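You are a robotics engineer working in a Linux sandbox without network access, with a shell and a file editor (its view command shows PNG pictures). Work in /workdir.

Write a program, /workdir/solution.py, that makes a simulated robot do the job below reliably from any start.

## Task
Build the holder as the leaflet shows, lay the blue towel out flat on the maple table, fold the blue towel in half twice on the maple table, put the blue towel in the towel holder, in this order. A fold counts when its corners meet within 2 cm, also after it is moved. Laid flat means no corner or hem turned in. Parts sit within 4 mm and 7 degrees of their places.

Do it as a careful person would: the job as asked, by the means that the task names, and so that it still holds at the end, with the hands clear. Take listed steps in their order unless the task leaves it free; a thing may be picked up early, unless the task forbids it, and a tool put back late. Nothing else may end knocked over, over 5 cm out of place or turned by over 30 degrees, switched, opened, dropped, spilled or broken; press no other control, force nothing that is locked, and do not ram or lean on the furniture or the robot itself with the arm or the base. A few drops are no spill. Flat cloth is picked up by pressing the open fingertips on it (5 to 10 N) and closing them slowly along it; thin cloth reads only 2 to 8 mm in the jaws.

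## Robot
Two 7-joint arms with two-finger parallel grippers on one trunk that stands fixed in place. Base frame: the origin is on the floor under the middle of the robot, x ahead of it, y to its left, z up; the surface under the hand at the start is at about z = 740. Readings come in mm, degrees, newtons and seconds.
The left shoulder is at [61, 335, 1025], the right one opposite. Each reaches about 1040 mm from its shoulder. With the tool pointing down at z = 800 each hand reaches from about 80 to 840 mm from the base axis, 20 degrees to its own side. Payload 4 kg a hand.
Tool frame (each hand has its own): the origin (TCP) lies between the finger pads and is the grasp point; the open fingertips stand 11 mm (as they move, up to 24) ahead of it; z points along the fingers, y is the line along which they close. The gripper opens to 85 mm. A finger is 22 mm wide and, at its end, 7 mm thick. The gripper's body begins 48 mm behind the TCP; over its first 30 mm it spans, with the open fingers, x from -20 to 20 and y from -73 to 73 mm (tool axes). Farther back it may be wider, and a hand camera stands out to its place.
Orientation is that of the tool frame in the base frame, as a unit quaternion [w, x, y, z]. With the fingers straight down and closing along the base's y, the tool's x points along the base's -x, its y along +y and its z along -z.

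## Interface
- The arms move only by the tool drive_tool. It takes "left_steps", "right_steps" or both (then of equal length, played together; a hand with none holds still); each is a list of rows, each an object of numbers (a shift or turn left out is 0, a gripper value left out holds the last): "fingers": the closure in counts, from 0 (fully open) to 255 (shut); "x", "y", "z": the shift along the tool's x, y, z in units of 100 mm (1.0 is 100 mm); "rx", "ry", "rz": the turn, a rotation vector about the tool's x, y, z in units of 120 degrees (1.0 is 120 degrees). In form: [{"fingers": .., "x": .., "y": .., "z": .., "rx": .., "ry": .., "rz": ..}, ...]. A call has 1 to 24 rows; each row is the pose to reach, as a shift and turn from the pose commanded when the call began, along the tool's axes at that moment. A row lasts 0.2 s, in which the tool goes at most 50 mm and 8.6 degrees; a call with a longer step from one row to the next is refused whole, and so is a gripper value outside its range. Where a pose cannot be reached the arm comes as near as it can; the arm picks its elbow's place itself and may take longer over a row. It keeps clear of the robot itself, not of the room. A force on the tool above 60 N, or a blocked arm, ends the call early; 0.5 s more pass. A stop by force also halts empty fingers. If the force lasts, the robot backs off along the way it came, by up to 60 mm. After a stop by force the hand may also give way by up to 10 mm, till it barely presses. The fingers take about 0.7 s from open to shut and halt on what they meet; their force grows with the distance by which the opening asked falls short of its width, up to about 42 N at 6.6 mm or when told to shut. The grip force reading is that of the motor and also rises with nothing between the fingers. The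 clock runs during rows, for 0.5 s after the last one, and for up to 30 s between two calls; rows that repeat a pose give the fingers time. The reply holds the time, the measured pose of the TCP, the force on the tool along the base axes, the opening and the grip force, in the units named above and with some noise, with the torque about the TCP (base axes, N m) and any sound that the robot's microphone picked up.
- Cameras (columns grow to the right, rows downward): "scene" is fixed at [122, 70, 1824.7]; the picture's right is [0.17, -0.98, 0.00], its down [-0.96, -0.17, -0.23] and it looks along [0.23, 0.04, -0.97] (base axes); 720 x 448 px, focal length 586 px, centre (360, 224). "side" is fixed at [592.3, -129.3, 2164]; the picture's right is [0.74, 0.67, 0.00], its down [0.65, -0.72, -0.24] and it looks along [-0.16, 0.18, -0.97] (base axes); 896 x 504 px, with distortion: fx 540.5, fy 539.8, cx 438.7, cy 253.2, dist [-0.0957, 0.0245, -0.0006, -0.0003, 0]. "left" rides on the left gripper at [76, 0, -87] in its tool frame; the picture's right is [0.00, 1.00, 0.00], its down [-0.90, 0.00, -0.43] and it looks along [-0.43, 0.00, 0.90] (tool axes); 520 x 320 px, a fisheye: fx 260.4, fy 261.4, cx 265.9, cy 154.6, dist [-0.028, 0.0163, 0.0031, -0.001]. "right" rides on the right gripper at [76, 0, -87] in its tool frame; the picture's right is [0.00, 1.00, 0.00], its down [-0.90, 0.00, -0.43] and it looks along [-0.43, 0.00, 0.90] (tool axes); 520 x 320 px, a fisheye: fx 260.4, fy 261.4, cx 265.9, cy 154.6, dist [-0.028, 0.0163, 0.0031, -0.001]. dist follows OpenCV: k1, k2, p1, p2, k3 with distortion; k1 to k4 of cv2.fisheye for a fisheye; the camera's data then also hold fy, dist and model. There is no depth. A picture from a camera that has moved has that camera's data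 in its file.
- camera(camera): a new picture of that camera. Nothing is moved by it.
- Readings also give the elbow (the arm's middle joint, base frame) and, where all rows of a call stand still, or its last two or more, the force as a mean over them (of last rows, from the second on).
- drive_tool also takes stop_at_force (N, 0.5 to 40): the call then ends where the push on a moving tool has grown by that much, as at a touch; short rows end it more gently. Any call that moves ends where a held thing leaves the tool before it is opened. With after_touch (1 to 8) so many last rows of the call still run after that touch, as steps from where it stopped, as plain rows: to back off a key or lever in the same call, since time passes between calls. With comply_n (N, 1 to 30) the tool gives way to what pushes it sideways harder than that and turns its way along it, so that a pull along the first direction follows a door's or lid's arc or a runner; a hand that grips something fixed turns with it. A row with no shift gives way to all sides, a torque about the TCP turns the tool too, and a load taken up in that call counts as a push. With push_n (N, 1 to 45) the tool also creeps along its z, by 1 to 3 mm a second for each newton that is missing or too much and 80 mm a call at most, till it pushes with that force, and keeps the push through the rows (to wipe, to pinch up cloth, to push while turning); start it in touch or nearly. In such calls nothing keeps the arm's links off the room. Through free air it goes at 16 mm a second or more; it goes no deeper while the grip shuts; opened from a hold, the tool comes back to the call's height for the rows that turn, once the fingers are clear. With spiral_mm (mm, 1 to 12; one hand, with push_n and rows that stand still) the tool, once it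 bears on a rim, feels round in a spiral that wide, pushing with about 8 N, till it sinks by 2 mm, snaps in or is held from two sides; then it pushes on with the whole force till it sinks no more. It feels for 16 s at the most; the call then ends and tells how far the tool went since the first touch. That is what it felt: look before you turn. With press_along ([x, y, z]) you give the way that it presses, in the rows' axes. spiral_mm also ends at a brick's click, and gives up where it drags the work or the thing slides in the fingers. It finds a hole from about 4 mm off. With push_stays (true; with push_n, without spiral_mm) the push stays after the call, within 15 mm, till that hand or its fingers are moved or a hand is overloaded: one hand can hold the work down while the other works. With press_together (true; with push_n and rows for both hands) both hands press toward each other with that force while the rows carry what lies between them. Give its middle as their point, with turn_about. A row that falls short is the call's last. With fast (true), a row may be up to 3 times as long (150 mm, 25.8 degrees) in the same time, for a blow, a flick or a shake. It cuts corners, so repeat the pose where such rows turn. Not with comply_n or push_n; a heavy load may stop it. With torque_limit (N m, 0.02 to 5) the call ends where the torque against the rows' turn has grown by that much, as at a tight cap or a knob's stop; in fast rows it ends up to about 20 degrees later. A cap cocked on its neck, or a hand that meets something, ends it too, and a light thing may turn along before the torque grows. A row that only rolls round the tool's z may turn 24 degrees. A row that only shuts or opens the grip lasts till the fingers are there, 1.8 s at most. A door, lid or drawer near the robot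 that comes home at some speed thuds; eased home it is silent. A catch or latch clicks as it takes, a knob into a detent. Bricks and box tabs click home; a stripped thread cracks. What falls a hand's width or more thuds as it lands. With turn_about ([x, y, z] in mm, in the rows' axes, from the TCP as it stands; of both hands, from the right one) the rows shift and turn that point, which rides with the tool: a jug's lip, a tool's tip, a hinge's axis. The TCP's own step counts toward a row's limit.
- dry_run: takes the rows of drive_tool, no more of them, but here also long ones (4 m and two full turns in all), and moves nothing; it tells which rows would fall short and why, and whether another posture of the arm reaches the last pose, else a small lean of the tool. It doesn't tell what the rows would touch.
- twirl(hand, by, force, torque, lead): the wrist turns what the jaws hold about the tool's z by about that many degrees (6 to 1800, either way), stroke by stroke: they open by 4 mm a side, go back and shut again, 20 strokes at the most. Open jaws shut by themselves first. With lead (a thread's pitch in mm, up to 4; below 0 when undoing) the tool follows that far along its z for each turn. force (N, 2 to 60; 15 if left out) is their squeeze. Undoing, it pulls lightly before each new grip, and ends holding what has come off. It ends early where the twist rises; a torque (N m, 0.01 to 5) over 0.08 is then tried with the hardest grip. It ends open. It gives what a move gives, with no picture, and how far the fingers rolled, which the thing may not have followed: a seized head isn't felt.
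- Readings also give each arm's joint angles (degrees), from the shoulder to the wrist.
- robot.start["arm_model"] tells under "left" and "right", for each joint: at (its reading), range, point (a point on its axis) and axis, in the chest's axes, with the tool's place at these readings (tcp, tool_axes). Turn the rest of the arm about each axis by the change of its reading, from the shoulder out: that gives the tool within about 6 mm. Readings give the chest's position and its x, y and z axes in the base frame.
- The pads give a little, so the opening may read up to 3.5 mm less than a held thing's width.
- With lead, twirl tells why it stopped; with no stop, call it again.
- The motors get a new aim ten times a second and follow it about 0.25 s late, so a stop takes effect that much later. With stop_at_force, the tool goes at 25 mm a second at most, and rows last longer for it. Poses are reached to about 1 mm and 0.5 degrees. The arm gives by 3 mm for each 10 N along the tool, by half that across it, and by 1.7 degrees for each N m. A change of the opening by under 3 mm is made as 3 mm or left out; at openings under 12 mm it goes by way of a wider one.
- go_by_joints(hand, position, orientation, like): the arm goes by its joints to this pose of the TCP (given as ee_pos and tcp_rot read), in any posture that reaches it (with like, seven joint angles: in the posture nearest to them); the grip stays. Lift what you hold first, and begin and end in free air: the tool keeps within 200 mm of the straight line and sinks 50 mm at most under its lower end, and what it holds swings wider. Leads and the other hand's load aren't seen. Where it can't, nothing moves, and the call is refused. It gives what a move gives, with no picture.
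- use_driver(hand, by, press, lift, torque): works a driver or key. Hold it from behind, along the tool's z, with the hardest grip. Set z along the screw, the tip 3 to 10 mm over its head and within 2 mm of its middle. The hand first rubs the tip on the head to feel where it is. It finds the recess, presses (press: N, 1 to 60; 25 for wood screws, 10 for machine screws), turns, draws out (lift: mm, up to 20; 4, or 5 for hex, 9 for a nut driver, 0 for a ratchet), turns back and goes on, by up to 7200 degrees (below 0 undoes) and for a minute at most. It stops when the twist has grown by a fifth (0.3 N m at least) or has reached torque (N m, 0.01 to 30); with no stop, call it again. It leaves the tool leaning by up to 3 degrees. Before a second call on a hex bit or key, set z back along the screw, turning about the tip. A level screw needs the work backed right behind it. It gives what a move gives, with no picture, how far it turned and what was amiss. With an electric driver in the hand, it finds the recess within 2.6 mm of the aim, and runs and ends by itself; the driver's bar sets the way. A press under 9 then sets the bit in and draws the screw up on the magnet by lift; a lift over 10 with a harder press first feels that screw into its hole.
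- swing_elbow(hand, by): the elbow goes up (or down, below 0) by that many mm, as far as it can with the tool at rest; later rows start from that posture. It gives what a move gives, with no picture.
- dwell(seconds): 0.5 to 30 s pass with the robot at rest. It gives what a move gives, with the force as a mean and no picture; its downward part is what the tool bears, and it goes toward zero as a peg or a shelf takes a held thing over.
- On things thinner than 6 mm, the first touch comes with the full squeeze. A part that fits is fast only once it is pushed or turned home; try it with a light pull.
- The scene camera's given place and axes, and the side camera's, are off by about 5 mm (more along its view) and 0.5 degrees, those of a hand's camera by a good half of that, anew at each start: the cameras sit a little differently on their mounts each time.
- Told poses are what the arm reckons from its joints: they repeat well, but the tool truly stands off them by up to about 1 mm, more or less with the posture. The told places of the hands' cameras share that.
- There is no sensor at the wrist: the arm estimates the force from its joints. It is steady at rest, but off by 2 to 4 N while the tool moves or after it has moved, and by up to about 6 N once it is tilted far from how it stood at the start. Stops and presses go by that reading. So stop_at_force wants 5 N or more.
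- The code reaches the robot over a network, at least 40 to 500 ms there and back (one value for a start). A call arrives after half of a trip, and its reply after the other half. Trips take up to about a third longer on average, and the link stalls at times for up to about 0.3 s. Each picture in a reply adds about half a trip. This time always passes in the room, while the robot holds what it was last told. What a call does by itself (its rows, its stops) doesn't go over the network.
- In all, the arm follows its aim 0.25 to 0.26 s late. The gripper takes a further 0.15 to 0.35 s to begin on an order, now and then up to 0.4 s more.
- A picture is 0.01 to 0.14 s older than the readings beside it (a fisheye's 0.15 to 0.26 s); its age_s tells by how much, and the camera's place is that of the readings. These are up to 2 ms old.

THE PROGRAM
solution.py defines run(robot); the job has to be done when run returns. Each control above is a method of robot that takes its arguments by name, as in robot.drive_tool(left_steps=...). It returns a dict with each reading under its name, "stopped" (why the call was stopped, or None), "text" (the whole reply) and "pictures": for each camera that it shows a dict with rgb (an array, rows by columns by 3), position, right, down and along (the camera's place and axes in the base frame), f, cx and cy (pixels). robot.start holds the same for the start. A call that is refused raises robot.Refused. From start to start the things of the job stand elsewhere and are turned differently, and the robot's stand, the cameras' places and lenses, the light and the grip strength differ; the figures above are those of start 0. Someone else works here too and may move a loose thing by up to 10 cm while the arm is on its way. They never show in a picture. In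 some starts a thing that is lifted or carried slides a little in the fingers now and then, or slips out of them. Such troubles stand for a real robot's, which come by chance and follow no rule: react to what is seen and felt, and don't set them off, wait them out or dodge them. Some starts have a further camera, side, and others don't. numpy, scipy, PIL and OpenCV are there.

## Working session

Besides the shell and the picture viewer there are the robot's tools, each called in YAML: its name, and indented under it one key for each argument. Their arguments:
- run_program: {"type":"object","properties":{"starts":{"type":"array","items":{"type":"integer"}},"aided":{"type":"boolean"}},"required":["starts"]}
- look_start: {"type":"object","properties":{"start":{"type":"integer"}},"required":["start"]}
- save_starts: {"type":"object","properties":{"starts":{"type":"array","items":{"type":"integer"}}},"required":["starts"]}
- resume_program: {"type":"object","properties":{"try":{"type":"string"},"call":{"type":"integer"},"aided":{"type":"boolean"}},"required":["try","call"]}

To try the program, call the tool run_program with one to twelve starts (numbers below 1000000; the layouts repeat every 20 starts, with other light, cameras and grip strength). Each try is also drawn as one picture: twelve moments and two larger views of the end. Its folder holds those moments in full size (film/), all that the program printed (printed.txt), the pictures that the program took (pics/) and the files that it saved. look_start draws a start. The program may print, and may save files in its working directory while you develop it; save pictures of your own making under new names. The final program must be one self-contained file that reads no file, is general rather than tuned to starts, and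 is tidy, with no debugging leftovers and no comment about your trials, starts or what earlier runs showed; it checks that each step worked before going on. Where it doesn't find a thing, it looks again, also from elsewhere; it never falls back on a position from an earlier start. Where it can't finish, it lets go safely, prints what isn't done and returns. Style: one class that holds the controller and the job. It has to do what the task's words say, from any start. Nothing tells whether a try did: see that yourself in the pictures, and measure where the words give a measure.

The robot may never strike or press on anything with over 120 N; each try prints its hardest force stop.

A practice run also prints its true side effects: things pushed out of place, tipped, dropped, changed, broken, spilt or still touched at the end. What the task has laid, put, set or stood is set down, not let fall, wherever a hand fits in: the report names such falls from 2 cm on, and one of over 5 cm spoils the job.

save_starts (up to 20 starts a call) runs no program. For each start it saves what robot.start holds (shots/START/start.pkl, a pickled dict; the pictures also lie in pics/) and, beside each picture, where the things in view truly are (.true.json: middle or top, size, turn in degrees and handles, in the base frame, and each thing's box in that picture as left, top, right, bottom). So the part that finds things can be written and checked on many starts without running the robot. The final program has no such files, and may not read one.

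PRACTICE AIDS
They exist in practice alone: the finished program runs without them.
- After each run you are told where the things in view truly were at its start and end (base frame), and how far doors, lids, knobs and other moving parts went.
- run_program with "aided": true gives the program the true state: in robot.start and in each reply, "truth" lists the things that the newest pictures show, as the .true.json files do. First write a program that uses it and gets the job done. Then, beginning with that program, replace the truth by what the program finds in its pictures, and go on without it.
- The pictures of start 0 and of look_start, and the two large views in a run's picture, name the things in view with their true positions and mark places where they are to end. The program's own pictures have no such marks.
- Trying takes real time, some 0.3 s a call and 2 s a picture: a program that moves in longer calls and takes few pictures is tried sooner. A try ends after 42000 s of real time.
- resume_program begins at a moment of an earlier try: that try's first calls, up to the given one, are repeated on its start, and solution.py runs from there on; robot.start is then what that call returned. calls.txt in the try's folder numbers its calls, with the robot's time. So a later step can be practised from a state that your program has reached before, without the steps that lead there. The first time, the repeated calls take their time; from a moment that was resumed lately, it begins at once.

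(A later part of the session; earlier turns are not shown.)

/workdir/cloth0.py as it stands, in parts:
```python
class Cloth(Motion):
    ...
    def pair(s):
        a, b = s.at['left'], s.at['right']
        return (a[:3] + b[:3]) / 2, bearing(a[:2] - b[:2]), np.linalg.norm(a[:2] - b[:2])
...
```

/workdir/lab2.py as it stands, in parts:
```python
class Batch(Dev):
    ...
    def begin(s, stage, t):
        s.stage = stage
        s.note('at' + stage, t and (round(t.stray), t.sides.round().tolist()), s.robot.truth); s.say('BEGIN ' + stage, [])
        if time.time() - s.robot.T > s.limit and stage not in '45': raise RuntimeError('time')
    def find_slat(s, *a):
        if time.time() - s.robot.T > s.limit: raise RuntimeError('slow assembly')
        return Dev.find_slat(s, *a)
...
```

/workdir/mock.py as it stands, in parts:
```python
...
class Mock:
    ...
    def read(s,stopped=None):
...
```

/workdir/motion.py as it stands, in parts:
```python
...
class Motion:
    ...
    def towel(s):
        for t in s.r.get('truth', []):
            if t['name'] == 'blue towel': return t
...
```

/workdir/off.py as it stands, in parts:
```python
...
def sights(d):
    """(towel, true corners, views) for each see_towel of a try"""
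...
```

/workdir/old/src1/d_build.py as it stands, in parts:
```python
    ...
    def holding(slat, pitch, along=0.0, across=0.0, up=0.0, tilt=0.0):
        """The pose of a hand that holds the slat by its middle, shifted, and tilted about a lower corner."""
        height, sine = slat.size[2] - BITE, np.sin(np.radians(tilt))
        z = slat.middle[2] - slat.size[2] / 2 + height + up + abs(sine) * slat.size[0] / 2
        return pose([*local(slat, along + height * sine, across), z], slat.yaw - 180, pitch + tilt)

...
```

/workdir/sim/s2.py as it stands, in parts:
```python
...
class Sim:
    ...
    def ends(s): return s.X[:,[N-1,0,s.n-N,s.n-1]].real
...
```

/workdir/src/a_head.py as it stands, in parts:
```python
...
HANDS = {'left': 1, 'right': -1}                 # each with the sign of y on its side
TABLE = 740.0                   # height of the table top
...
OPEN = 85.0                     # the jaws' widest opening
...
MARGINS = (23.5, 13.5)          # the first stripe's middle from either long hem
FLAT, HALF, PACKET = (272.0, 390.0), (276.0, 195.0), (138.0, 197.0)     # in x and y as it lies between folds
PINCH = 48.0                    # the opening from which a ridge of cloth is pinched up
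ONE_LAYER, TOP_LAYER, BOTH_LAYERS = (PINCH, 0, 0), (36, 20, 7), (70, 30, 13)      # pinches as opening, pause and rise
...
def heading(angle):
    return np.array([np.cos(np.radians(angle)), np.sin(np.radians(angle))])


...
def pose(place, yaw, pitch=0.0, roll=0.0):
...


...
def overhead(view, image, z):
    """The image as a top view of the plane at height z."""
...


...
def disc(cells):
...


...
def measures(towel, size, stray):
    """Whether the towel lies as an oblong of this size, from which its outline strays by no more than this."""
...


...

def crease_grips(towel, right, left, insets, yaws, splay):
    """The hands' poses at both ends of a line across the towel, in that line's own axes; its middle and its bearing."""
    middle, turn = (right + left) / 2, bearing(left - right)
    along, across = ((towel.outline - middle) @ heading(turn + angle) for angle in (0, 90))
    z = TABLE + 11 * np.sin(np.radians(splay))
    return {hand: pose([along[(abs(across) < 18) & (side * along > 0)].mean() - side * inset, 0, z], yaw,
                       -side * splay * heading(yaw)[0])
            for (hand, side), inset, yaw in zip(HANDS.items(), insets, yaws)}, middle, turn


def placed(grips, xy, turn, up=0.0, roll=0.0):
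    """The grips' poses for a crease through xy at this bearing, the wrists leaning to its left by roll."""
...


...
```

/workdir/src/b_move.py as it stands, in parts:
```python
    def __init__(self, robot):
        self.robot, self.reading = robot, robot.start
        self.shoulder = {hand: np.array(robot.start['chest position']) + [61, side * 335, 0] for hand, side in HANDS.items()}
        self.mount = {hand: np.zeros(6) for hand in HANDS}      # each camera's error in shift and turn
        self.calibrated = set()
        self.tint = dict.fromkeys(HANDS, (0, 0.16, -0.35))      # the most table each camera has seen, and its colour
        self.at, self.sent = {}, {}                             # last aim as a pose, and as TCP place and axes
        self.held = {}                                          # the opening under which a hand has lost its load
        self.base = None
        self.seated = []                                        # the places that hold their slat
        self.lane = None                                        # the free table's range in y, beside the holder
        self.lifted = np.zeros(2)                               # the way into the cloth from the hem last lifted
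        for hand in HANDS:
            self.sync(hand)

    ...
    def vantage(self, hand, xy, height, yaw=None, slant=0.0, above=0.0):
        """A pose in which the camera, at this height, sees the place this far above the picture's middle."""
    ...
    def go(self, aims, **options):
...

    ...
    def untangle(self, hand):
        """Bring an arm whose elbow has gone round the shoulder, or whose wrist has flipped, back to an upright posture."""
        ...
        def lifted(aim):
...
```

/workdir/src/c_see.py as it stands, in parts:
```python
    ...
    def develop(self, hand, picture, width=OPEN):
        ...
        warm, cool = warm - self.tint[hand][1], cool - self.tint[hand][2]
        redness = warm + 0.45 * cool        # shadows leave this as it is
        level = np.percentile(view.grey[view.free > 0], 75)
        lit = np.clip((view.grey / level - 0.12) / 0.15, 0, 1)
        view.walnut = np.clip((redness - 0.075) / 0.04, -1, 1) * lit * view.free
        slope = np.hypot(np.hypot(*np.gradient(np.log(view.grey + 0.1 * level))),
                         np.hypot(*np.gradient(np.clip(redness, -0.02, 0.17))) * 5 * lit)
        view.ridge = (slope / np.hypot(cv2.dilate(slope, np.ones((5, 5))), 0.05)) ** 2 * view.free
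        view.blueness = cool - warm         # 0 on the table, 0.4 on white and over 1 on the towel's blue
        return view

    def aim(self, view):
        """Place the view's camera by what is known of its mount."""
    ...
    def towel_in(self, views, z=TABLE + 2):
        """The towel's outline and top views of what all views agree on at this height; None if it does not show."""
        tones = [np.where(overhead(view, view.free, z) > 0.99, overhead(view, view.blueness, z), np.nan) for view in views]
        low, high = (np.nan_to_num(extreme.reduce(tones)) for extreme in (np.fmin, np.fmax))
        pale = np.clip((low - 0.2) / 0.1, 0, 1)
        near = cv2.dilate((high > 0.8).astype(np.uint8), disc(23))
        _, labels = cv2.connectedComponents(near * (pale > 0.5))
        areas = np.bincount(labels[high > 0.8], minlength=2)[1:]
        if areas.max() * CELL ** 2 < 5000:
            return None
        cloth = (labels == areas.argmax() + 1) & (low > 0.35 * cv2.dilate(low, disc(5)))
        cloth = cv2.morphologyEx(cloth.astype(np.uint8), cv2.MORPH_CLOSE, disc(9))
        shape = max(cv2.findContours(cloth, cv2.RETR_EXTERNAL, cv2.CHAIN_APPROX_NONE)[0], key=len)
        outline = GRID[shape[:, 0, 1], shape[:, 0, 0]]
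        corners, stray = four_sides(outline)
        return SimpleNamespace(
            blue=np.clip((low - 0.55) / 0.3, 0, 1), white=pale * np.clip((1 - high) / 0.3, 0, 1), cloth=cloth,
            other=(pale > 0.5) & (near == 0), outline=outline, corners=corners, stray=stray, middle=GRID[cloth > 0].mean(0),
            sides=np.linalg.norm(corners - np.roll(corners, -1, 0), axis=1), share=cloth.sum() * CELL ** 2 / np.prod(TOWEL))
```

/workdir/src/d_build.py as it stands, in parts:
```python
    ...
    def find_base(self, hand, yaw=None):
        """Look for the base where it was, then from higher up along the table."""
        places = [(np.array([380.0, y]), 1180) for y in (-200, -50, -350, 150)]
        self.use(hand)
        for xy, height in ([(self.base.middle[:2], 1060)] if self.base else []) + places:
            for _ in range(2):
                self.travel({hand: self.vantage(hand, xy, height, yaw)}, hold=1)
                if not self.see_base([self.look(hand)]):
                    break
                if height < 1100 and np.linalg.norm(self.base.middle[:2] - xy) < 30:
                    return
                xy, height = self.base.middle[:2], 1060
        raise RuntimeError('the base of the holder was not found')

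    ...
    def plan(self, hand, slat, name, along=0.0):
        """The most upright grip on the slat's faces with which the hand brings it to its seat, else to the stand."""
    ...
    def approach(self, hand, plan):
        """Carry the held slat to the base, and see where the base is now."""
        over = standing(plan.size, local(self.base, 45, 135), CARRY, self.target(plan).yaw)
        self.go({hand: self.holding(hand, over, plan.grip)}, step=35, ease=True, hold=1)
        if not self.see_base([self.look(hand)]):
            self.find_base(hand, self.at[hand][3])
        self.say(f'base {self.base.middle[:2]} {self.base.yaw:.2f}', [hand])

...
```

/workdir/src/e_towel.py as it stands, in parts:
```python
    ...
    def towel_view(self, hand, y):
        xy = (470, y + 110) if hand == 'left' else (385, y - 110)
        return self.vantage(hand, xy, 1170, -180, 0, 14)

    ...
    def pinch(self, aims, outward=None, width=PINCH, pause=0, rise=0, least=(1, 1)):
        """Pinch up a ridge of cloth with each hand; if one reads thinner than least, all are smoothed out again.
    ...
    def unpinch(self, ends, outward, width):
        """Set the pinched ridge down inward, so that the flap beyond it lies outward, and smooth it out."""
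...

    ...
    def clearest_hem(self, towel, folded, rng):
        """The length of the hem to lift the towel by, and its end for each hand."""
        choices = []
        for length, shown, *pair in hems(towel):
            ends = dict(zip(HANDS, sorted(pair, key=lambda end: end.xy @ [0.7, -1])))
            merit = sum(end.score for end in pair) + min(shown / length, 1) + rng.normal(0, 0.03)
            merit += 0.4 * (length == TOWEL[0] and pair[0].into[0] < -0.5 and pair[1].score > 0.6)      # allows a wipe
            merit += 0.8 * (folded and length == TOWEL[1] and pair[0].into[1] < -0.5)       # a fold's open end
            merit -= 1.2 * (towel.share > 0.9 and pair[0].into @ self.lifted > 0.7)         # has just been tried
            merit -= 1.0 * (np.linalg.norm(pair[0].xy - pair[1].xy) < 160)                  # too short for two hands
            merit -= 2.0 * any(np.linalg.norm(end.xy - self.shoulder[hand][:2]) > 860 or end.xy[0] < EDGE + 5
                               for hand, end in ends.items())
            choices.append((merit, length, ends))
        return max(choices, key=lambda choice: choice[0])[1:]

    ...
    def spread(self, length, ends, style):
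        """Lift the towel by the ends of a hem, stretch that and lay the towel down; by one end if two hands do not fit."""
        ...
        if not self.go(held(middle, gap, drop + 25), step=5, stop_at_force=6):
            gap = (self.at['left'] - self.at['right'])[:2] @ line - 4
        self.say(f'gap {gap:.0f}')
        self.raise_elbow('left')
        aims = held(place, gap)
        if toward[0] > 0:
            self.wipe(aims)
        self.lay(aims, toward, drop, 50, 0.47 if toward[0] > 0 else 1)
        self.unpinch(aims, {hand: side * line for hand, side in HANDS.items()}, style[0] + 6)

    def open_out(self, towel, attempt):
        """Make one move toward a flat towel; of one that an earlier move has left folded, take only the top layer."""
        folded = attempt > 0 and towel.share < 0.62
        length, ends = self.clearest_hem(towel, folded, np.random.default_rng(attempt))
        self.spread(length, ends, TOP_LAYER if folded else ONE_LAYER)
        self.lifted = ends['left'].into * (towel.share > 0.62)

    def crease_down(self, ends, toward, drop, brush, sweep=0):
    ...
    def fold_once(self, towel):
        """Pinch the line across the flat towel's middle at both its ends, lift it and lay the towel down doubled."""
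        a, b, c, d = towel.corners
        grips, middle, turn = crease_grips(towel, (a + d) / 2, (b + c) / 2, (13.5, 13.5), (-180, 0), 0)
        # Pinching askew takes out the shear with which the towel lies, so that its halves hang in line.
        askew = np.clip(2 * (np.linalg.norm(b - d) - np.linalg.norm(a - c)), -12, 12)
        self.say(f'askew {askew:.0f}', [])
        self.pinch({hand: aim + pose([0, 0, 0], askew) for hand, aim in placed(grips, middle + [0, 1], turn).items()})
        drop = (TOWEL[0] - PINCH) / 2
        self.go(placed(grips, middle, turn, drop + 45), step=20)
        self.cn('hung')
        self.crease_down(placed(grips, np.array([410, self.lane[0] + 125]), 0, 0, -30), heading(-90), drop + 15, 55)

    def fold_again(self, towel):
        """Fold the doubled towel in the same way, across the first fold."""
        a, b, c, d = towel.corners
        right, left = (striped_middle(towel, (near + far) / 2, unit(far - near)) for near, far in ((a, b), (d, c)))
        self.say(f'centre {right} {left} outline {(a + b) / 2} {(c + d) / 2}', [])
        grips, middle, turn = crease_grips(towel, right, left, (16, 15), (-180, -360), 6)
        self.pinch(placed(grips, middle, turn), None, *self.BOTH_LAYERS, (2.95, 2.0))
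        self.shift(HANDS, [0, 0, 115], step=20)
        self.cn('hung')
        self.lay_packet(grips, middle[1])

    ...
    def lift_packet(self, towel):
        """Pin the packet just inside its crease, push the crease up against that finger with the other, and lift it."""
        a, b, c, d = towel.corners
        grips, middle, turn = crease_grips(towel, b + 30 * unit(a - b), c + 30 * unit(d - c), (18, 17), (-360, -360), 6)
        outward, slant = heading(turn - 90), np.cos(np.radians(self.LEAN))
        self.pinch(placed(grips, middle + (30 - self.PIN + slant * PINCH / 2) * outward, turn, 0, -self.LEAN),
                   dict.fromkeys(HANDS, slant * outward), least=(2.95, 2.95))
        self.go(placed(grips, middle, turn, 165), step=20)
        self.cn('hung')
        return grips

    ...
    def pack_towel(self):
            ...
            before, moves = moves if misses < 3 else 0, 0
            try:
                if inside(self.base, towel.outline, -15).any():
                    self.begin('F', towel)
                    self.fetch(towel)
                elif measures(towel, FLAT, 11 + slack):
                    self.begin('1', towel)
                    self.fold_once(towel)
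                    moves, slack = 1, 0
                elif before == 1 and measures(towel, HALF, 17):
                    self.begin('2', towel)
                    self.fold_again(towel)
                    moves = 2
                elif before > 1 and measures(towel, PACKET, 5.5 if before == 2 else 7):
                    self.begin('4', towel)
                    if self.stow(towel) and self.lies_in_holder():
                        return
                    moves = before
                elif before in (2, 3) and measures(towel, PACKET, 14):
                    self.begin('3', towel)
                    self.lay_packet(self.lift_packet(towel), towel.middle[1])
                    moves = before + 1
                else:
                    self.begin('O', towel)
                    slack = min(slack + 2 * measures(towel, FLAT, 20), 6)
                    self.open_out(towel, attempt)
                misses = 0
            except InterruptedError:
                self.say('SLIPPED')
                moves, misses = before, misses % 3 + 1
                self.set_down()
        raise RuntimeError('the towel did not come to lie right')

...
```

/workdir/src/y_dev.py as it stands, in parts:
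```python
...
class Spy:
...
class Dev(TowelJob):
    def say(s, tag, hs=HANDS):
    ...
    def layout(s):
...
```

View /workdir/runs/087_start383/film.png

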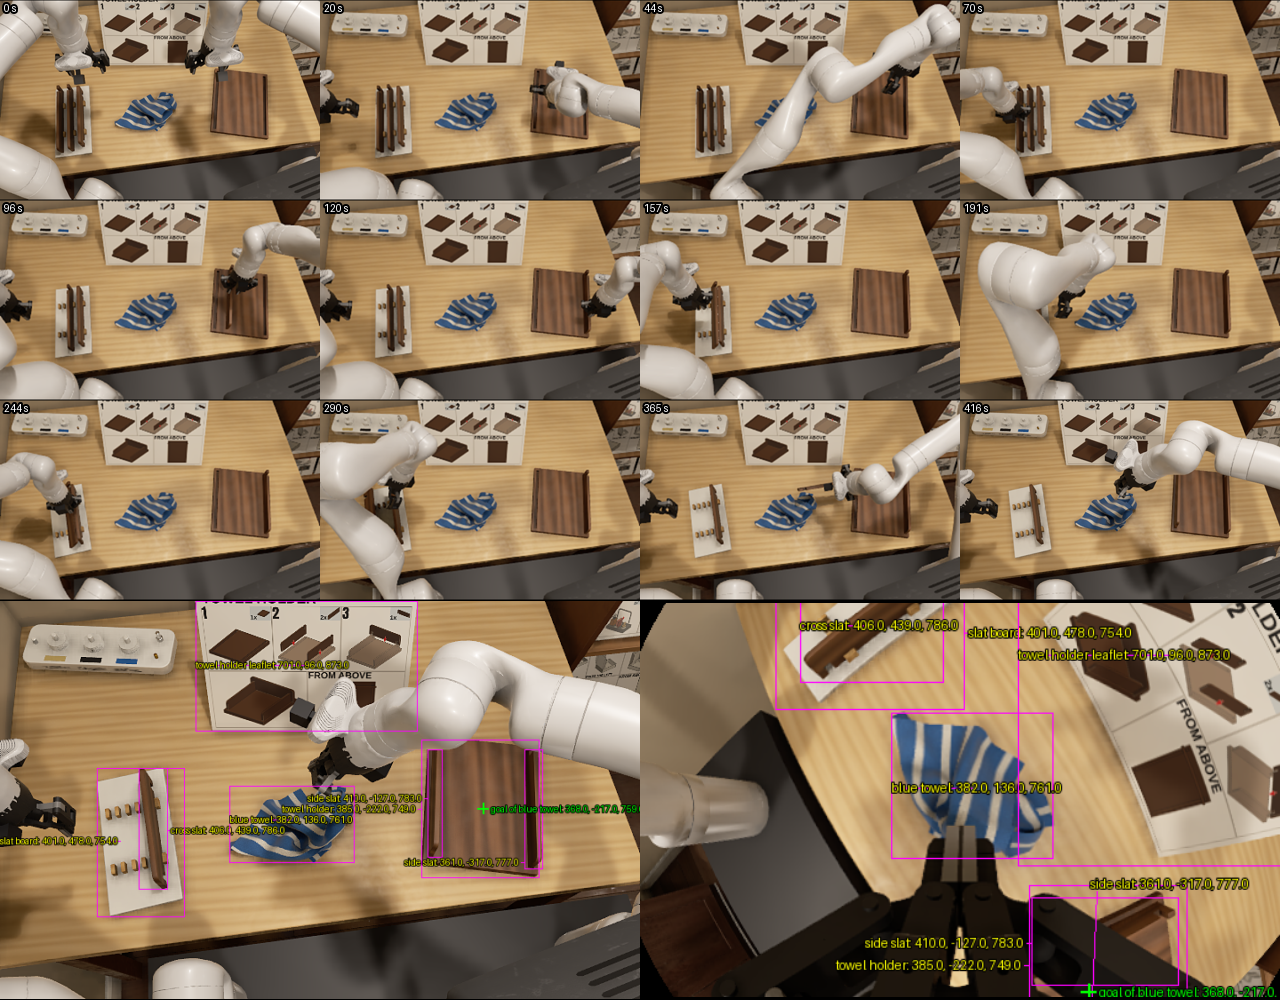

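```bash
cd /workdir; cat > lg.py <<'E'
import sys,re
t=open(f'runs/{sys.argv[1]}/log.txt').read(); a,b=int(sys.argv[2]),int(sys.argv[3]); hs=sys.argv[4:] or ['left','right']
for m in re.split(r'\n(?=#\d+ )',t):
    n=int(m.split()[0][1:])
    if a<=n<=b:
        L=m.split('\n'); g=lambda k:next((l.split(': ')[1].replace(' ','') for l in L if l.startswith(k)),'')
        ex=[l for l in L[1:] if l and not re.match(r'(left|right)_|chest',l)]
        print(L[0][:60],*[f"{h[0]}{g(h+'_ee_pos')} q{g(h+'_joint')} w{g(h+'_grip_w')}" for h in hs],' '.join(ex)[:170])
E
python lg.py 087_start383 198 214 right; python lg.py 087_start378 348 368; python lg.py 087_start379 355 375
```

```text
#198 play {} clock: 353.9 r[435.9,-28.7,880.4] q[153.3,-44.6,120.5,131.6,-9.9,-7.6,156.4] w10.0 left joints allow a turn about the tool's z of: [250.0, -210.0]
#199 play {} clock: 357.6 r[436.1,-29.2,880.3] q[153.3,-44.6,120.5,131.6,-9.8,-7.6,156.5] w10.0 left joints allow a turn about the tool's z of: [210.0, -200.0]
#200 play {} clock: 360.9 r[426.3,-42.5,885.3] q[175.5,-58.3,91.5,127.5,-84.5,-79.6,159.0] w10.0 right hand out of reach, approached as far as the arm can: row 9 (row 9: joint 1 at its end (1 is at the shoulder); short by 1.0 mm and 6.0 degrees) right joints allow a 
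#202 play {} clock: 362.2 r[427.6,-43.6,886.6] q[175.7,-58.0,91.7,127.0,-85.2,-79.8,158.4] w10.0 right hand out of reach, approached as far as the arm can: row 2 (row 2: joint 1 at its end (1 is at the shoulder); short by 5.0 mm and 7.0 degrees) right joints allow a 
#203 play {'stop_at_force': 9} clock: 363.0 r[427.4,-44.7,886.0] q[175.2,-58.1,91.4,127.0,-85.4,-79.5,158.1] w10.0 right hand out of reach, approached as far as the arm can: row 1 (row 1: joint 1 at its end (1 is at the shoulder); short by 4.0 mm and 3.0 degrees) right joints allow a 
#204 play {} clock: 363.8 r[427.3,-44.7,890.0] q[175.0,-57.7,91.0,126.8,-86.0,-79.5,158.5] w10.0 right joints allow a turn about the tool's z of: [330.0, -10.0]
#205 play {} clock: 364.8 r[424.3,-52.7,892.0] q[175.4,-56.2,91.6,124.7,-90.4,-79.9,151.9] w10.0 right hand out of reach, approached as far as the arm can: row 2 (row 2: joint 1 at its end (1 is at the shoulder); short by 6.0 mm and 7.0 degrees) right joints allow a 
#206 play {'stop_at_force': 9} clock: 365.6 r[425.1,-53.7,892.7] q[175.3,-56.7,91.0,124.7,-90.2,-80.8,150.8] w10.0 right hand out of reach, approached as far as the arm can: row 1 (row 1: joint 1 at its end (1 is at the shoulder); short by 4.0 mm and 6.0 degrees) right joints allow a 
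#207 play {} clock: 366.6 r[425.1,-53.7,904.7] q[174.6,-55.4,89.6,123.8,-92.1,-80.9,152.4] w10.0 right joints allow a turn about the tool's z of: [330.0, -20.0]
#208 play {} clock: 367.6 r[425.9,-55.0,904.8] q[175.2,-54.3,91.0,122.2,-94.2,-80.5,150.9] w10.0 right hand out of reach, approached as far as the arm can: row 2 (row 2: joint 1 at its end (1 is at the shoulder); short by 1.0 mm and 5.0 degrees) right joints allow a 
#210 play {} clock: 368.8 r[425.8,-56.8,906.5] q[175.4,-54.0,91.1,121.3,-95.4,-80.9,150.1] w10.0 right hand out of reach, approached as far as the arm can: row 2 (row 2: joint 1 at its end (1 is at the shoulder); short by 5.0 mm and 6.0 degrees) right joints allow a 
#211 play {'stop_at_force': 9} clock: 369.6 r[426.9,-57.8,906.8] q[175.5,-53.8,91.4,121.0,-95.6,-81.1,149.0] w10.0 right hand out of reach, approached as far as the arm can: row 1 (row 1: joint 1 at its end (1 is at the shoulder); short by 4.0 mm and 3.0 degrees) right joints allow a 
#212 play {} clock: 370.4 r[426.7,-57.9,910.9] q[175.3,-53.4,90.9,120.8,-96.2,-81.1,149.5] w10.0 right joints allow a turn about the tool's z of: [320.0, -20.0]
#213 play {} clock: 375.0 r[374.2,-120.0,906.2] q[161.4,-47.6,93.5,115.1,-125.7,-71.2,76.5] w10.0 right joints allow a turn about the tool's z of: [280.0, -120.0]
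#214 play {'stop_at_force': 9} clock: 376.4 r[377.1,-120.0,894.4] q[161.5,-50.4,94.7,113.9,-125.9,-71.6,78.3] w10.0 right joints allow a turn about the tool's z of: [280.0, -110.0]
#348 play {} clock: 834.7 l[341.0,559.9,985.0] q[-36.4,11.3,3.8,105.7,-0.9,63.0,40.7] w84.8 r[326.6,13.6,1068.5] q[99.3,16.7,54.3,90.0,-5.5,72.5,-45.6] w84.8 left joints allow a turn about the tool's z of: [140.0, -290.0]
#349 play {} clock: 838.4 l[341.1,559.8,985.1] q[-36.3,11.3,3.8,105.8,-0.8,63.0,40.6] w84.8 r[447.4,120.7,923.5] q[59.3,45.1,21.5,63.3,-15.4,74.3,62.5] w36.0 right joints allow a turn about the tool's z of: [260.0, -140.0]
#350 play {} clock: 840.0 l[341.1,559.7,985.0] q[-36.3,11.3,3.8,105.8,-0.8,63.0,40.6] w84.8 r[447.7,120.6,808.6] q[59.2,52.3,20.0,71.5,-18.1,59.3,64.8] w36.0 right joints allow a turn about the tool's z of: [260.0, -150.0]
#351 play {'stop_at_force': 9} clock: 842.7 l[341.0,559.7,985.1] q[-36.3,11.3,3.8,105.8,-0.8,63.0,40.6] w84.8 r[446.0,121.3,765.2] q[58.7,55.7,18.5,73.0,-18.6,54.2,65.1] w36.0 right joints allow a turn about the tool's z of: [270.0, -160.0]
#352 play {'push_n': 9} clock: 844.2 l[340.9,559.7,985.1] q[-36.3,11.3,3.8,105.8,-0.8,63.0,40.6] w84.8 r[446.8,122.2,765.0] q[58.6,55.8,18.4,72.9,-18.6,54.2,65.1] w36.5 right joints allow a turn about the tool's z of: [270.0, -160.0]
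#353 play {'push_n': 9} clock: 847.5 l[340.9,559.7,985.1] q[-36.3,11.3,3.8,105.8,-0.8,63.0,40.6] w84.8 r[447.4,123.5,766.2] q[58.6,55.7,18.4,72.8,-18.6,54.1,65.1] w20.0 right joints allow a turn about the tool's z of: [270.0, -160.0]
#354 play {} clock: 848.6 l[341.1,559.7,985.0] q[-36.3,11.3,3.8,105.8,-0.8,63.0,40.6] w84.8 r[446.5,122.0,766.7] q[58.7,55.5,18.3,73.0,-18.4,54.1,65.0] w19.5 right joints allow a turn about the tool's z of: [270.0, -150.0]
#355 play {} clock: 861.0 l[341.1,559.7,985.0] q[-36.3,11.3,3.8,105.8,-0.8,63.0,40.6] w84.8 r[447.4,122.7,769.9] q[58.6,55.4,18.4,72.7,-18.3,54.6,64.9] w4.5 right joints allow a turn about the tool's z of: [260.0, -150.0]
#356 play {} clock: 862.6 l[341.1,559.7,985.0] q[-36.3,11.3,3.8,105.8,-0.8,63.0,40.6] w84.8 r[447.5,122.9,773.9] q[58.7,55.0,18.4,72.6,-18.2,55.0,64.8] w4.5 right joints allow a turn about the tool's z of: [260.0, -150.0]
#357 play {} clock: 864.3 l[341.1,559.7,985.0] q[-36.3,11.3,3.8,105.8,-0.8,63.0,40.6] w84.8 r[447.4,122.4,810.3] q[58.7,52.0,18.7,71.5,-16.9,58.9,63.9] w4.5 right joints allow a turn about the tool's z of: [260.0, -150.0]
#358 play {} clock: 867.4 l[302.8,129.3,934.6] q[11.6,12.0,-32.5,118.1,8.2,52.1,6.6] w36.5 r[447.1,122.5,809.5] q[58.7,52.1,18.6,71.4,-16.9,58.9,63.9] w4.5 left hand out of reach, approached as far as the arm can: row 11 (row 11: the arm would meet the other arm; short by 43.0 mm and 6.0 degrees) left joints allow a turn abo
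#359 play {} clock: 868.5 l[303.0,130.0,934.6] q[11.5,11.9,-32.5,118.2,8.1,52.0,6.8] w36.5 r[447.1,122.6,809.5] q[58.7,52.1,18.6,71.4,-16.9,58.9,63.9] w4.5 left hand out of reach, approached as far as the arm can: row 1 (row 1: the arm would meet the other arm; short by 43.0 mm and 5.0 degrees) left joints allow a turn about
#360 play {} clock: 869.6 l[303.0,130.0,934.5] q[11.5,11.9,-32.5,118.2,8.1,52.0,6.8] w36.5 r[447.1,122.6,809.5] q[58.7,52.1,18.6,71.4,-16.9,58.9,63.9] w4.5 left hand out of reach, approached as far as the arm can: row 1 (row 1: the arm would meet the other arm; short by 43.0 mm and 5.0 degrees) left joints allow a turn about
#361 play {} clock: 870.7 l[303.0,130.0,934.5] q[11.5,11.9,-32.5,118.2,8.1,52.0,6.8] w36.5 r[447.2,122.6,809.5] q[58.7,52.1,18.6,71.4,-16.9,58.9,63.9] w4.5 right joints allow a turn about the tool's z of: [0.0, -150.0]
#362 play {'stop_at_force': 9} clock: 873.3 l[302.9,130.1,934.5] q[11.5,11.9,-32.5,118.2,8.1,52.0,6.8] w36.5 r[447.1,122.7,769.0] q[58.1,55.3,17.3,72.7,-17.3,54.3,64.2] w4.5 right joints allow a turn about the tool's z of: [0.0, -150.0]
#363 play {} clock: 875.2 l[303.0,130.1,934.5] q[11.5,11.9,-32.5,118.2,8.1,52.0,6.8] w36.5 r[447.0,122.6,768.3] q[58.1,55.4,17.3,72.8,-17.4,54.2,64.3] w18.4 right joints allow a turn about the tool's z of: [0.0, -150.0]
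#364 play {} clock: 876.7 l[303.0,130.1,934.5] q[11.5,11.9,-32.5,118.2,8.1,52.0,6.8] w36.5 r[447.2,122.7,829.3] q[58.2,50.6,17.7,70.3,-15.3,61.3,62.8] w18.4 right joints allow a turn about the tool's z of: [0.0, -150.0]
#355 play {} clock: 711.5 l[341.3,558.8,983.4] q[-30.3,11.2,10.7,106.3,-2.2,62.6,41.8] w85.0 r[326.3,77.3,1069.9] q[55.7,21.0,-10.9,77.6,14.3,77.7,-68.6] w84.6 left joints allow a turn about the tool's z of: [140.0, -290.0] stops so far: 1
#356 play {} clock: 715.6 l[341.3,558.9,983.3] q[-30.3,11.2,10.7,106.3,-2.2,62.6,41.8] w85.0 r[397.5,274.1,924.2] q[53.3,60.1,-29.0,34.7,25.3,84.5,36.0] w36.7 right joints allow a turn about the tool's z of: [220.0, -140.0] stops so far: 1
#357 play {} clock: 717.0 l[341.3,559.0,983.4] q[-30.3,11.2,10.7,106.3,-2.2,62.6,41.8] w85.0 r[398.0,276.0,808.6] q[53.4,69.6,-29.6,35.4,28.2,79.0,35.4] w36.7 right joints allow a turn about the tool's z of: [220.0, -140.0] stops so far: 1
#358 play {'stop_at_force': 9} clock: 719.4 l[341.2,558.8,983.4] q[-30.3,11.2,10.7,106.3,-2.2,62.6,41.8] w85.0 r[399.2,275.8,767.7] q[53.1,72.1,-28.9,37.5,28.5,74.5,34.9] w36.7 right joints allow a turn about the tool's z of: [230.0, -150.0] stops so far: 1
#359 play {'push_n': 9} clock: 720.6 l[341.2,558.8,983.4] q[-30.3,11.2,10.7,106.3,-2.2,62.6,41.8] w85.0 r[399.3,276.0,767.5] q[53.2,72.3,-28.9,37.1,28.4,74.8,35.1] w36.7 right joints allow a turn about the tool's z of: [230.0, -150.0] stops so far: 1
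#360 play {'push_n': 9} clock: 723.0 l[341.2,558.8,983.4] q[-30.3,11.2,10.7,106.3,-2.2,62.6,41.8] w85.0 r[398.3,277.0,769.2] q[53.4,72.5,-28.9,36.3,28.3,75.6,35.1] w20.3 right joints allow a turn about the tool's z of: [230.0, -150.0] stops so far: 1
#361 play {} clock: 723.8 l[341.3,558.9,983.3] q[-30.3,11.2,10.7,106.3,-2.2,62.6,41.8] w85.0 r[398.5,275.9,770.5] q[53.4,72.3,-28.8,36.3,28.2,75.8,35.2] w19.1 right joints allow a turn about the tool's z of: [230.0, -150.0] stops so far: 1
#362 play {} clock: 731.2 l[341.3,558.9,983.4] q[-30.3,11.2,10.7,106.3,-2.2,62.6,41.8] w85.0 r[397.8,277.5,775.4] q[53.6,72.1,-28.8,35.8,28.2,76.4,35.1] w5.9 right joints allow a turn about the tool's z of: [230.0, -150.0] stops so far: 1
#363 play {} clock: 732.9 l[341.2,558.9,983.4] q[-30.3,11.2,10.7,106.3,-2.2,62.6,41.8] w85.0 r[397.5,277.5,778.9] q[53.6,71.8,-28.9,35.8,28.1,76.7,35.2] w3.9 right joints allow a turn about the tool's z of: [230.0, -150.0] stops so far: 1
#364 play {} clock: 734.3 l[341.3,558.9,983.3] q[-30.3,11.2,10.7,106.3,-2.2,62.6,41.8] w85.0 r[398.7,276.3,809.8] q[53.8,69.9,-28.9,34.2,27.5,79.9,35.9] w2.7 right joints allow a turn about the tool's z of: [220.0, -140.0] stops so far: 1
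#365 play {} clock: 736.6 l[300.4,384.6,950.5] q[-12.9,2.3,-4.4,124.2,4.4,57.8,39.5] w35.9 r[398.8,276.4,809.9] q[53.8,69.9,-28.9,34.2,27.5,79.9,35.8] w2.7 left hand out of reach, approached as far as the arm can: row 5 (row 5: the arm would meet the other arm; short by 24.0 mm and 4.0 degrees) left joints allow a turn about
#366 play {} clock: 737.4 l[300.6,383.6,950.6] q[-12.8,2.2,-4.5,124.2,4.4,57.8,39.2] w35.9 r[398.8,276.3,809.7] q[53.8,69.9,-28.9,34.2,27.5,79.9,35.8] w2.7 left hand out of reach, approached as far as the arm can: row 1 (row 1: the arm would meet the other arm; short by 36.0 mm and 7.0 degrees) left joints allow a turn about
#367 play {} clock: 738.2 l[300.6,383.6,950.6] q[-12.8,2.2,-4.5,124.2,4.4,57.8,39.2] w35.9 r[398.8,276.3,809.8] q[53.8,69.9,-28.9,34.2,27.5,79.9,35.8] w2.7 left hand out of reach, approached as far as the arm can: row 1 (row 1: the arm would meet the other arm; short by 37.0 mm and 7.0 degrees) left joints allow a turn about
#368 play {} clock: 739.4 l[300.6,383.7,950.6] q[-12.8,2.2,-4.5,124.2,4.4,57.9,39.2] w35.9 r[398.5,277.3,812.7] q[55.5,69.0,-21.9,33.7,20.8,79.7,38.0] w2.7 right joints allow a turn about the tool's z of: [230.0, -10.0] stops so far: 1
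#369 play {'stop_at_force': 9} clock: 740.2 l[300.6,383.7,950.6] q[-12.8,2.2,-4.5,124.2,4.4,57.8,39.2] w35.9 r[398.6,277.4,812.8] q[55.5,69.0,-22.0,33.7,20.9,79.6,38.0] w2.7 right hand out of reach, approached as far as the arm can: row 1 (row 1: the arm would meet the other arm; short by 9.0 mm and 0.0 degrees) right joints allow a turn abou
#370 play {} clock: 741.4 l[300.6,383.7,950.6] q[-12.8,2.2,-4.5,124.2,4.4,57.8,39.2] w35.9 r[398.4,277.1,813.7] q[55.1,68.4,-22.2,35.1,20.8,78.5,37.9] w16.8 right joints allow a turn about the tool's z of: [230.0, -140.0] stops so far: 1
#371 play {} clock: 742.6 l[302.2,383.1,954.2] q[-13.2,1.2,-4.3,124.3,3.6,57.5,40.5] w35.9 r[397.7,274.0,869.2] q[55.3,63.9,-22.1,34.8,20.5,82.0,37.8] w16.8 right joints allow a turn about the tool's z of: [230.0, -140.0] stops so far: 1
```

```bash
cd /workdir; cp -r src old/src_1820; python nd.py 84 | grep -o "w[0-9.]*/[0-9.]* h\[[-0-9,]*\]\|at[34O]#[0-9]* M[0-9]* c1:[-0-9,]* c2:[-0-9,]* c3:[-0-9,]*" | paste -sd' ' | fold -w 200
python - <<'E'
import re
def sub(f,a,b):
    s=open(f).read(); assert s.count(a)==1,(f,a,s.count(a)); open(f,'w').write(s.replace(a,b))
C,D,T,H='src/c_see.py','src/d_build.py','src/e_towel.py','src/a_head.py'
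sub(C,"""        view.blueness = cool - warm         # 0 on the table, 0.4 on white and over 1 on the towel's blue
""","""        view.blueness = cool - warm         # 0 on the table, 0.4 on white and over 1 on the towel's blue
        striped = cv2.morphologyEx((view.blueness > 0.7).astype(np.uint8), cv2.MORPH_CLOSE, disc(17))
        view.coloured = view.free * ((cv2.dilate(rgb[..., 0], disc(3)) < 250) | (striped > 0))      # glare hides the colour
""")
sub(C,"overhead(view, view.free, z) > 0.99, overhead(view, view.blueness, z)","overhead(view, view.coloured, z) > 0.99, overhead(view, view.blueness, z)")
sub(T,"else (385, y - 110)","else (410, y - 110)")
sub(D,"""self.vantage(hand, xy, height, yaw)}, hold=1)""","""self.vantage(hand, xy, height, yaw)}, widths={} if self.held else {hand: OPEN}, hold=1)""")
sub(D,"""        self.go({hand: self.holding(hand, over, plan.grip)}, step=35, ease=True, hold=1)
""","""        for _ in range(2):
            self.untangle(hand)
            if self.go({hand: self.holding(hand, over, plan.grip)}, step=35, ease=True, hold=1):
                break
""")
sub(H,"self.lifted = np.zeros(2)                               # the way into the cloth from the hem last lifted","self.lifted = []                                        # the ways into the cloth from the hems lifted, last first")
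sub(T,"            merit -= 1.2 * (towel.share > 0.9 and pair[0].into @ self.lifted > 0.7)         # has just been tried\n",
      "            merit -= sum(cost * (pair[0].into @ into > 0.7) for cost, into in zip((0.9, 0.6, 0.3), self.lifted))\n")
sub(T,"""        self.unpinch(aims, {hand: side * line for hand, side in HANDS.items()}, style[0] + 6)
""","""        self.unpinch(aims, {hand: side * line for hand, side in HANDS.items()}, style[0] + 6)
        self.lifted[0] = -toward
""")
sub(T,"""    def open_out(self, towel, attempt):""","""    def open_out(self, towel, attempt, misses):""")
sub(T,"""        self.spread(length, ends, TOP_LAYER if folded else ONE_LAYER)
        self.lifted = ends['left'].into * (towel.share > 0.62)
""","""        self.lifted = [ends['left'].into * (misses > 0), *self.lifted]
        self.spread(length, ends, TOP_LAYER if folded and not misses else ONE_LAYER)
        if folded:
            self.lifted = []
""")
sub(T,"self.open_out(towel, attempt)","self.open_out(towel, attempt, misses)")
sub(T,"slack = min(slack + 2 * measures(towel, FLAT, 20), 6)","slack = min(slack + measures(towel, FLAT, 14), 2)")
sub(T,"moves, slack = 1, 0","moves, slack, self.lifted = 1, 0, []")
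sub(T,"""            except InterruptedError:
                self.say('SLIPPED')""","""            except (InterruptedError, RuntimeError):
                self.say('SLIPPED')""")
sub(T,"placed(grips, middle + [0, 1], turn).items()","placed(grips, middle + [0, 1.75 + self.LIP / 2], turn).items()")
sub(T,"(13.5, 13.5), (-180, 0), 0)","(13.5, 13.5), (-180, 0), (0, 0))")
sub(T,"""(16, 15), (-180, -360), 6)
        self.pinch(placed(grips, middle, turn), None, *self.BOTH_LAYERS, (2.95, 2.0))""","""(self.EDGE_IN, 15), (-180, -360), (self.SPLAY, 6))
        self.pinch(placed(grips, middle, turn), None, *self.BOTH_LAYERS)""")
sub(T,"(18, 17), (-360, -360), 6)","(22, 17), (-360, -360), (6, 6))")
sub(H,"def crease_grips(towel, right, left, insets, yaws, splay):","def crease_grips(towel, right, left, insets, yaws, splays):")
sub(H,"""    z = TABLE + 11 * np.sin(np.radians(splay))
    return {hand: pose([along[(abs(across) < 18) & (side * along > 0)].mean() - side * inset, 0, z], yaw,
                       -side * splay * heading(yaw)[0])
            for (hand, side), inset, yaw in zip(HANDS.items(), insets, yaws)}, middle, turn""","""    return {hand: pose([along[(abs(across) < 26) & (side * along > 0)].mean() - side * inset, 0,
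                        TABLE + 11 * abs(heading(splay)[1])], yaw, -side * splay * heading(yaw)[0])
            for (hand, side), inset, yaw, splay in zip(HANDS.items(), insets, yaws, splays)}, middle, turn""")
sub(H,"(276.0, 195.0), (138.0, 197.0)","(276.0, 199.0), (138.0, 201.0)")
sub('lab2.py',"and stage not in '45': raise RuntimeError('time')","and stage not in '245' and s.robot.truth: raise TimeoutError")
sub('lab2.py',"if time.time() - s.robot.T > s.limit: raise RuntimeError('slow assembly')","if time.time() - s.robot.T > s.limit and s.robot.truth: raise TimeoutError")
E
cat > e65.py <<'E'
def run(robot):
    J = Batch(Spy(robot)); k = J.layout() if J.robot.truth else 0
    J.LIP, J.SPLAY, J.EDGE_IN = v = [(8, 20, 11.5), (11, 15, 12), (8, 28, 12), (9, -4, -4)][k % 4]
    J.BOTH_LAYERS = ONE_LAYER; J.LEAN, J.PIN = 24, 20; J.limit = 1350; J.assemble = not J.robot.truth
    open('V.txt', 'w').write(repr(v))
    with suppress(TimeoutError): J.run()
E
./mk2.sh e65.py; cat off.py; timeout 200 python mock.py 4 13 6 7; python - <<'E'
from off import *
for n in (372,376,379,381):
    for t,C,V in list(sights(f'runs/087_start{n}'))[:8]:
        print(n, round(t.stray), t.sides.round(), round(t.share,2), C is not None and (C-[0,0,740]).astype(int).tolist())
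E
```

```text
w2.4/3.2 h[0,46,39] w3.1/3.1 h[1,8,2] at3#129 M11 c1:2,-7 c2:4,0 c3:9,1 w3.7/4.4 h[5,9,1] w4.8/2.8 h[4,11,7] at3#127 M18 c1:1,-4 c2:4,-1 c3:14,3 w6.0/3.6 h[5,13,6] at3#149 M15 c1:2,-3 c2:7,-1 c3:13,3 
w5.2/4.8 h[5,11,5] w2.3/3.6 h[0,42,43] w5.3/4.4 h[5,11,6] at3#129 M13 c1:0,-5 c2:5,-1 c3:11,0 w5.3/4.4 h[5,12,5]
import pickle,glob,re,numpy as np,importlib.util
sp=importlib.util.spec_from_file_location('sol','/workdir/solution.py'); S=importlib.util.module_from_spec(sp); sp.loader.exec_module(S)
def job(d):
    J=S.TowelJob.__new__(S.TowelJob); J.mount={h:np.array(m) for h,m in eval(open(d+'/mount.txt').read()).items()}; J.tint=dict.fromkeys(S.HANDS,(0,0.16,-0.35)); return J
def sights(d):
    """(towel, true corners, views) for each see_towel of a try"""
    J=job(d); F=sorted(glob.glob(d+'/p*_seetowel.pkl'))
    for a,b in zip(F[::2],F[1::2]):
        P=[pickle.load(open(f,'rb')) for f in (a,b)]
        V=[J.develop(f.split('_')[-2],p) for f,p in zip((a,b),P)]
        T=[t for p in P for t in p.get('truth',[]) if t['name']=='blue towel']
        yield J.towel_in(V),(np.array(T[-1]['own_corners']) if T else None),V
4 t 161 calls 73 pics 29
13 t 162 calls 74 pics 30
6 t 161 calls 73 pics 29
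7 t 161 calls 74 pics 30
372 42 [161. 244. 105. 234.] 0.27 [[458, 46, 1], [402, 133, 1], [352, 297, 1], [470, 141, 1]]
372 21 [252. 376. 267. 386.] 0.94 [[525, -39, 1], [255, -63, 1], [307, 322, 1], [535, 312, 1]]
372 13 [255. 365. 279. 391.] 0.97 [[517, -70, 6], [283, -78, 1], [272, 314, 5], [536, 311, 1]]
372 9 [272. 387. 267. 394.] 1.01 [[535, -82, 2], [267, -76, 1], [270, 315, 4], [534, 314, 1]]
372 7 [263. 382. 277. 393.] 1.0 [[534, -92, 1], [272, -77, 1], [275, 314, 3], [550, 299, 1]]
372 4 [262. 384. 278. 393.] 1.01 [[536, -90, 1], [278, -81, 1], [273, 309, 3], [550, 299, 1]]
372 23 [271. 358. 278. 403.] 1.0 [[516, -65, 14], [248, -67, 1], [291, 324, 4], [528, 244, 1]]
372 18 [272. 382. 274. 399.] 1.02 [[538, -66, 9], [268, -70, 1], [268, 320, 5], [521, 278, 1]]
376 42 [158. 132. 249. 177.] 0.27 [[458, 51, 4], [403, 133, 2], [351, 297, 1], [475, 137, 1]]
376 38 [260. 379. 212. 361.] 0.84 [[518, -11, 1], [249, 11, 1], [268, 365, 7], [513, 371, 1]]
376 5 [268. 389. 273. 389.] 1.01 [[531, -11, 1], [265, -7, 1], [268, 384, 9], [535, 379, 2]]
376 7 [274. 194. 278. 194.] 0.52 [[547, 245, 1], [273, 241, 2], [274, 244, 10], [547, 244, 3]]
376 3 [132. 195. 138. 192.] 0.25 [[312, 236, 1], [312, 233, 5], [319, 239, 14], [326, 236, 1]]
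379 37 [158. 227. 114. 229.] 0.26 [[458, 96, 1], [402, 183, 1], [352, 347, 1], [470, 191, 1]]
379 10 [165. 376. 198. 375.] 0.66 [[504, 18, 1], [338, 26, 7], [313, 373, 1], [516, 396, 1]]
379 9 [272. 386. 276. 390.] 1.02 [[530, 5, 1], [259, 10, 1], [268, 398, 9], [534, 394, 1]]
379 5 [275. 200. 282. 194.] 0.53 [[551, 263, 1], [276, 260, 1], [279, 259, 11], [552, 264, 3]]
379 13 [140. 199. 167. 192.] 0.29 [[322, 262, 1], [290, 240, 1], [328, 258, 14], [339, 268, 1]]
379 12 [151. 196. 169. 194.] 0.3 [[279, 247, 1], [262, 232, 1], [283, 250, 14], [301, 260, 1]]
379 17 [154. 192. 168. 189.] 0.3 [[281, 271, 1], [248, 251, 1], [282, 279, 6], [310, 286, 1]]
381 39 [162. 243. 107. 222.] 0.27 [[458, 46, 1], [402, 133, 1], [352, 297, 1], [470, 141, 1]]
381 7 [222. 392. 265. 384.] 0.9 [[504, -36, 1], [311, -17, 3], [255, 364, 4], [509, 359, 1]]
381 6 [272. 394. 276. 391.] 1.03 [[530, -37, 2], [259, -31, 1], [264, 363, 3], [533, 357, 1]]
381 5 [279. 196. 283. 193.] 0.53 [[550, 240, 1], [275, 240, 4], [276, 243, 6], [551, 241, 3]]
381 19 [149. 200. 145. 196.] 0.28 [[324, 239, 2], [330, 255, 7], [333, 250, 10], [336, 242, 1]]
381 28 [258. 196. 303. 229.] 0.56 [[540, 137, 1], [414, 95, 1], [260, 260, 4], [530, 215, 1]]
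381 17 [281. 395. 259. 364.] 0.97 [[524, -43, 9], [249, -26, 1], [331, 326, 1], [537, 348, 1]]
381 8 [274. 393. 274. 391.] 1.03 [[532, -38, 1], [260, -33, 1], [263, 355, 1], [531, 356, 1]]Traceback (most recent call last):
  File "<stdin>", line 19, in <module>
  File "<stdin>", line 3, in sub
AssertionError: ('src/a_head.py', 'self.lifted = np.zeros(2)                               # the way into the cloth from the hem last lifted', 0)
```

```bash
cd /workdir; python - <<'E'
import re
def sub(f,a,b):
    s=open(f).read(); assert s.count(a)==1,(f,a,s.count(a)); open(f,'w').write(s.replace(a,b))
C,D,T,H,B='src/c_see.py','src/d_build.py','src/e_towel.py','src/a_head.py','src/b_move.py'
sub(B,"self.lifted = np.zeros(2)                               # the way into the cloth from the hem last lifted","self.lifted = []                                        # the ways into the cloth from the hems lifted, last first")
sub(T,"            merit -= 1.2 * (towel.share > 0.9 and pair[0].into @ self.lifted > 0.7)         # has just been tried\n",
      "            merit -= sum(cost * (pair[0].into @ into > 0.7) for cost, into in zip((0.9, 0.6, 0.3), self.lifted))\n")
sub(T,"""        self.unpinch(aims, {hand: side * line for hand, side in HANDS.items()}, style[0] + 6)
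""","""        self.unpinch(aims, {hand: side * line for hand, side in HANDS.items()}, style[0] + 6)
        self.lifted[0] = -toward
""")
sub(T,"""    def open_out(self, towel, attempt):""","""    def open_out(self, towel, attempt, misses):""")
sub(T,"""        self.spread(length, ends, TOP_LAYER if folded else ONE_LAYER)
        self.lifted = ends['left'].into * (towel.share > 0.62)
""","""        self.lifted = [ends['left'].into * (misses > 0), *self.lifted]
        self.spread(length, ends, TOP_LAYER if folded and not misses else ONE_LAYER)
        if folded:
            self.lifted = []
""")
sub(T,"self.open_out(towel, attempt)","self.open_out(towel, attempt, misses)")
sub(T,"slack = min(slack + 2 * measures(towel, FLAT, 20), 6)","slack = min(slack + measures(towel, FLAT, 14), 2)")
sub(T,"moves, slack = 1, 0","moves, slack, self.lifted = 1, 0, []")
sub(T,"""            except InterruptedError:
                self.say('SLIPPED')""","""            except (InterruptedError, RuntimeError):
                self.say('SLIPPED')""")
sub(T,"placed(grips, middle + [0, 1], turn).items()","placed(grips, middle + [0, 1.75 + self.LIP / 2], turn).items()")
sub(T,"(13.5, 13.5), (-180, 0), 0)","(13.5, 13.5), (-180, 0), (0, 0))")
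sub(T,"""(16, 15), (-180, -360), 6)
        self.pinch(placed(grips, middle, turn), None, *self.BOTH_LAYERS, (2.95, 2.0))""","""(self.EDGE_IN, 15), (-180, -360), (self.SPLAY, 6))
        self.pinch(placed(grips, middle, turn), None, *self.BOTH_LAYERS)""")
sub(T,"(18, 17), (-360, -360), 6)","(22, 17), (-360, -360), (6, 6))")
sub(H,"def crease_grips(towel, right, left, insets, yaws, splay):","def crease_grips(towel, right, left, insets, yaws, splays):")
sub(H,"""    z = TABLE + 11 * np.sin(np.radians(splay))
    return {hand: pose([along[(abs(across) < 18) & (side * along > 0)].mean() - side * inset, 0, z], yaw,
                       -side * splay * heading(yaw)[0])
            for (hand, side), inset, yaw in zip(HANDS.items(), insets, yaws)}, middle, turn""","""    return {hand: pose([along[(abs(across) < 26) & (side * along > 0)].mean() - side * inset, 0,
                        TABLE + 11 * abs(heading(splay)[1])], yaw, -side * splay * heading(yaw)[0])
            for (hand, side), inset, yaw, splay in zip(HANDS.items(), insets, yaws, splays)}, middle, turn""")
sub(H,"(276.0, 195.0), (138.0, 197.0)","(276.0, 199.0), (138.0, 201.0)")
sub('lab2.py',"and stage not in '45': raise RuntimeError('time')","and stage not in '245' and s.robot.truth: raise TimeoutError")
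sub('lab2.py',"if time.time() - s.robot.T > s.limit: raise RuntimeError('slow assembly')","if time.time() - s.robot.T > s.limit and s.robot.truth: raise TimeoutError")
E
./mk2.sh e65.py; rm /tmp/mock/say.txt; timeout 200 python mock.py 4 13 6 7; grep -c SLIP /tmp/mock/say.txt; grep -n "coloured\|untangle(hand)" solution.py | cut -c1-80
```

```text
4 t 161 calls 73 pics 29
13 t 199 calls 92 pics 36
6 t 161 calls 73 pics 29
7 t 161 calls 74 pics 30
0
555:                self.untangle(hand)
626:        view.coloured = view.free * ((cv2.dilate(rgb[..., 0], disc(3)) < 250
713:        tones = [np.where(overhead(view, view.coloured, z) > 0.99, overhead(
909:            self.untangle(hand)
```

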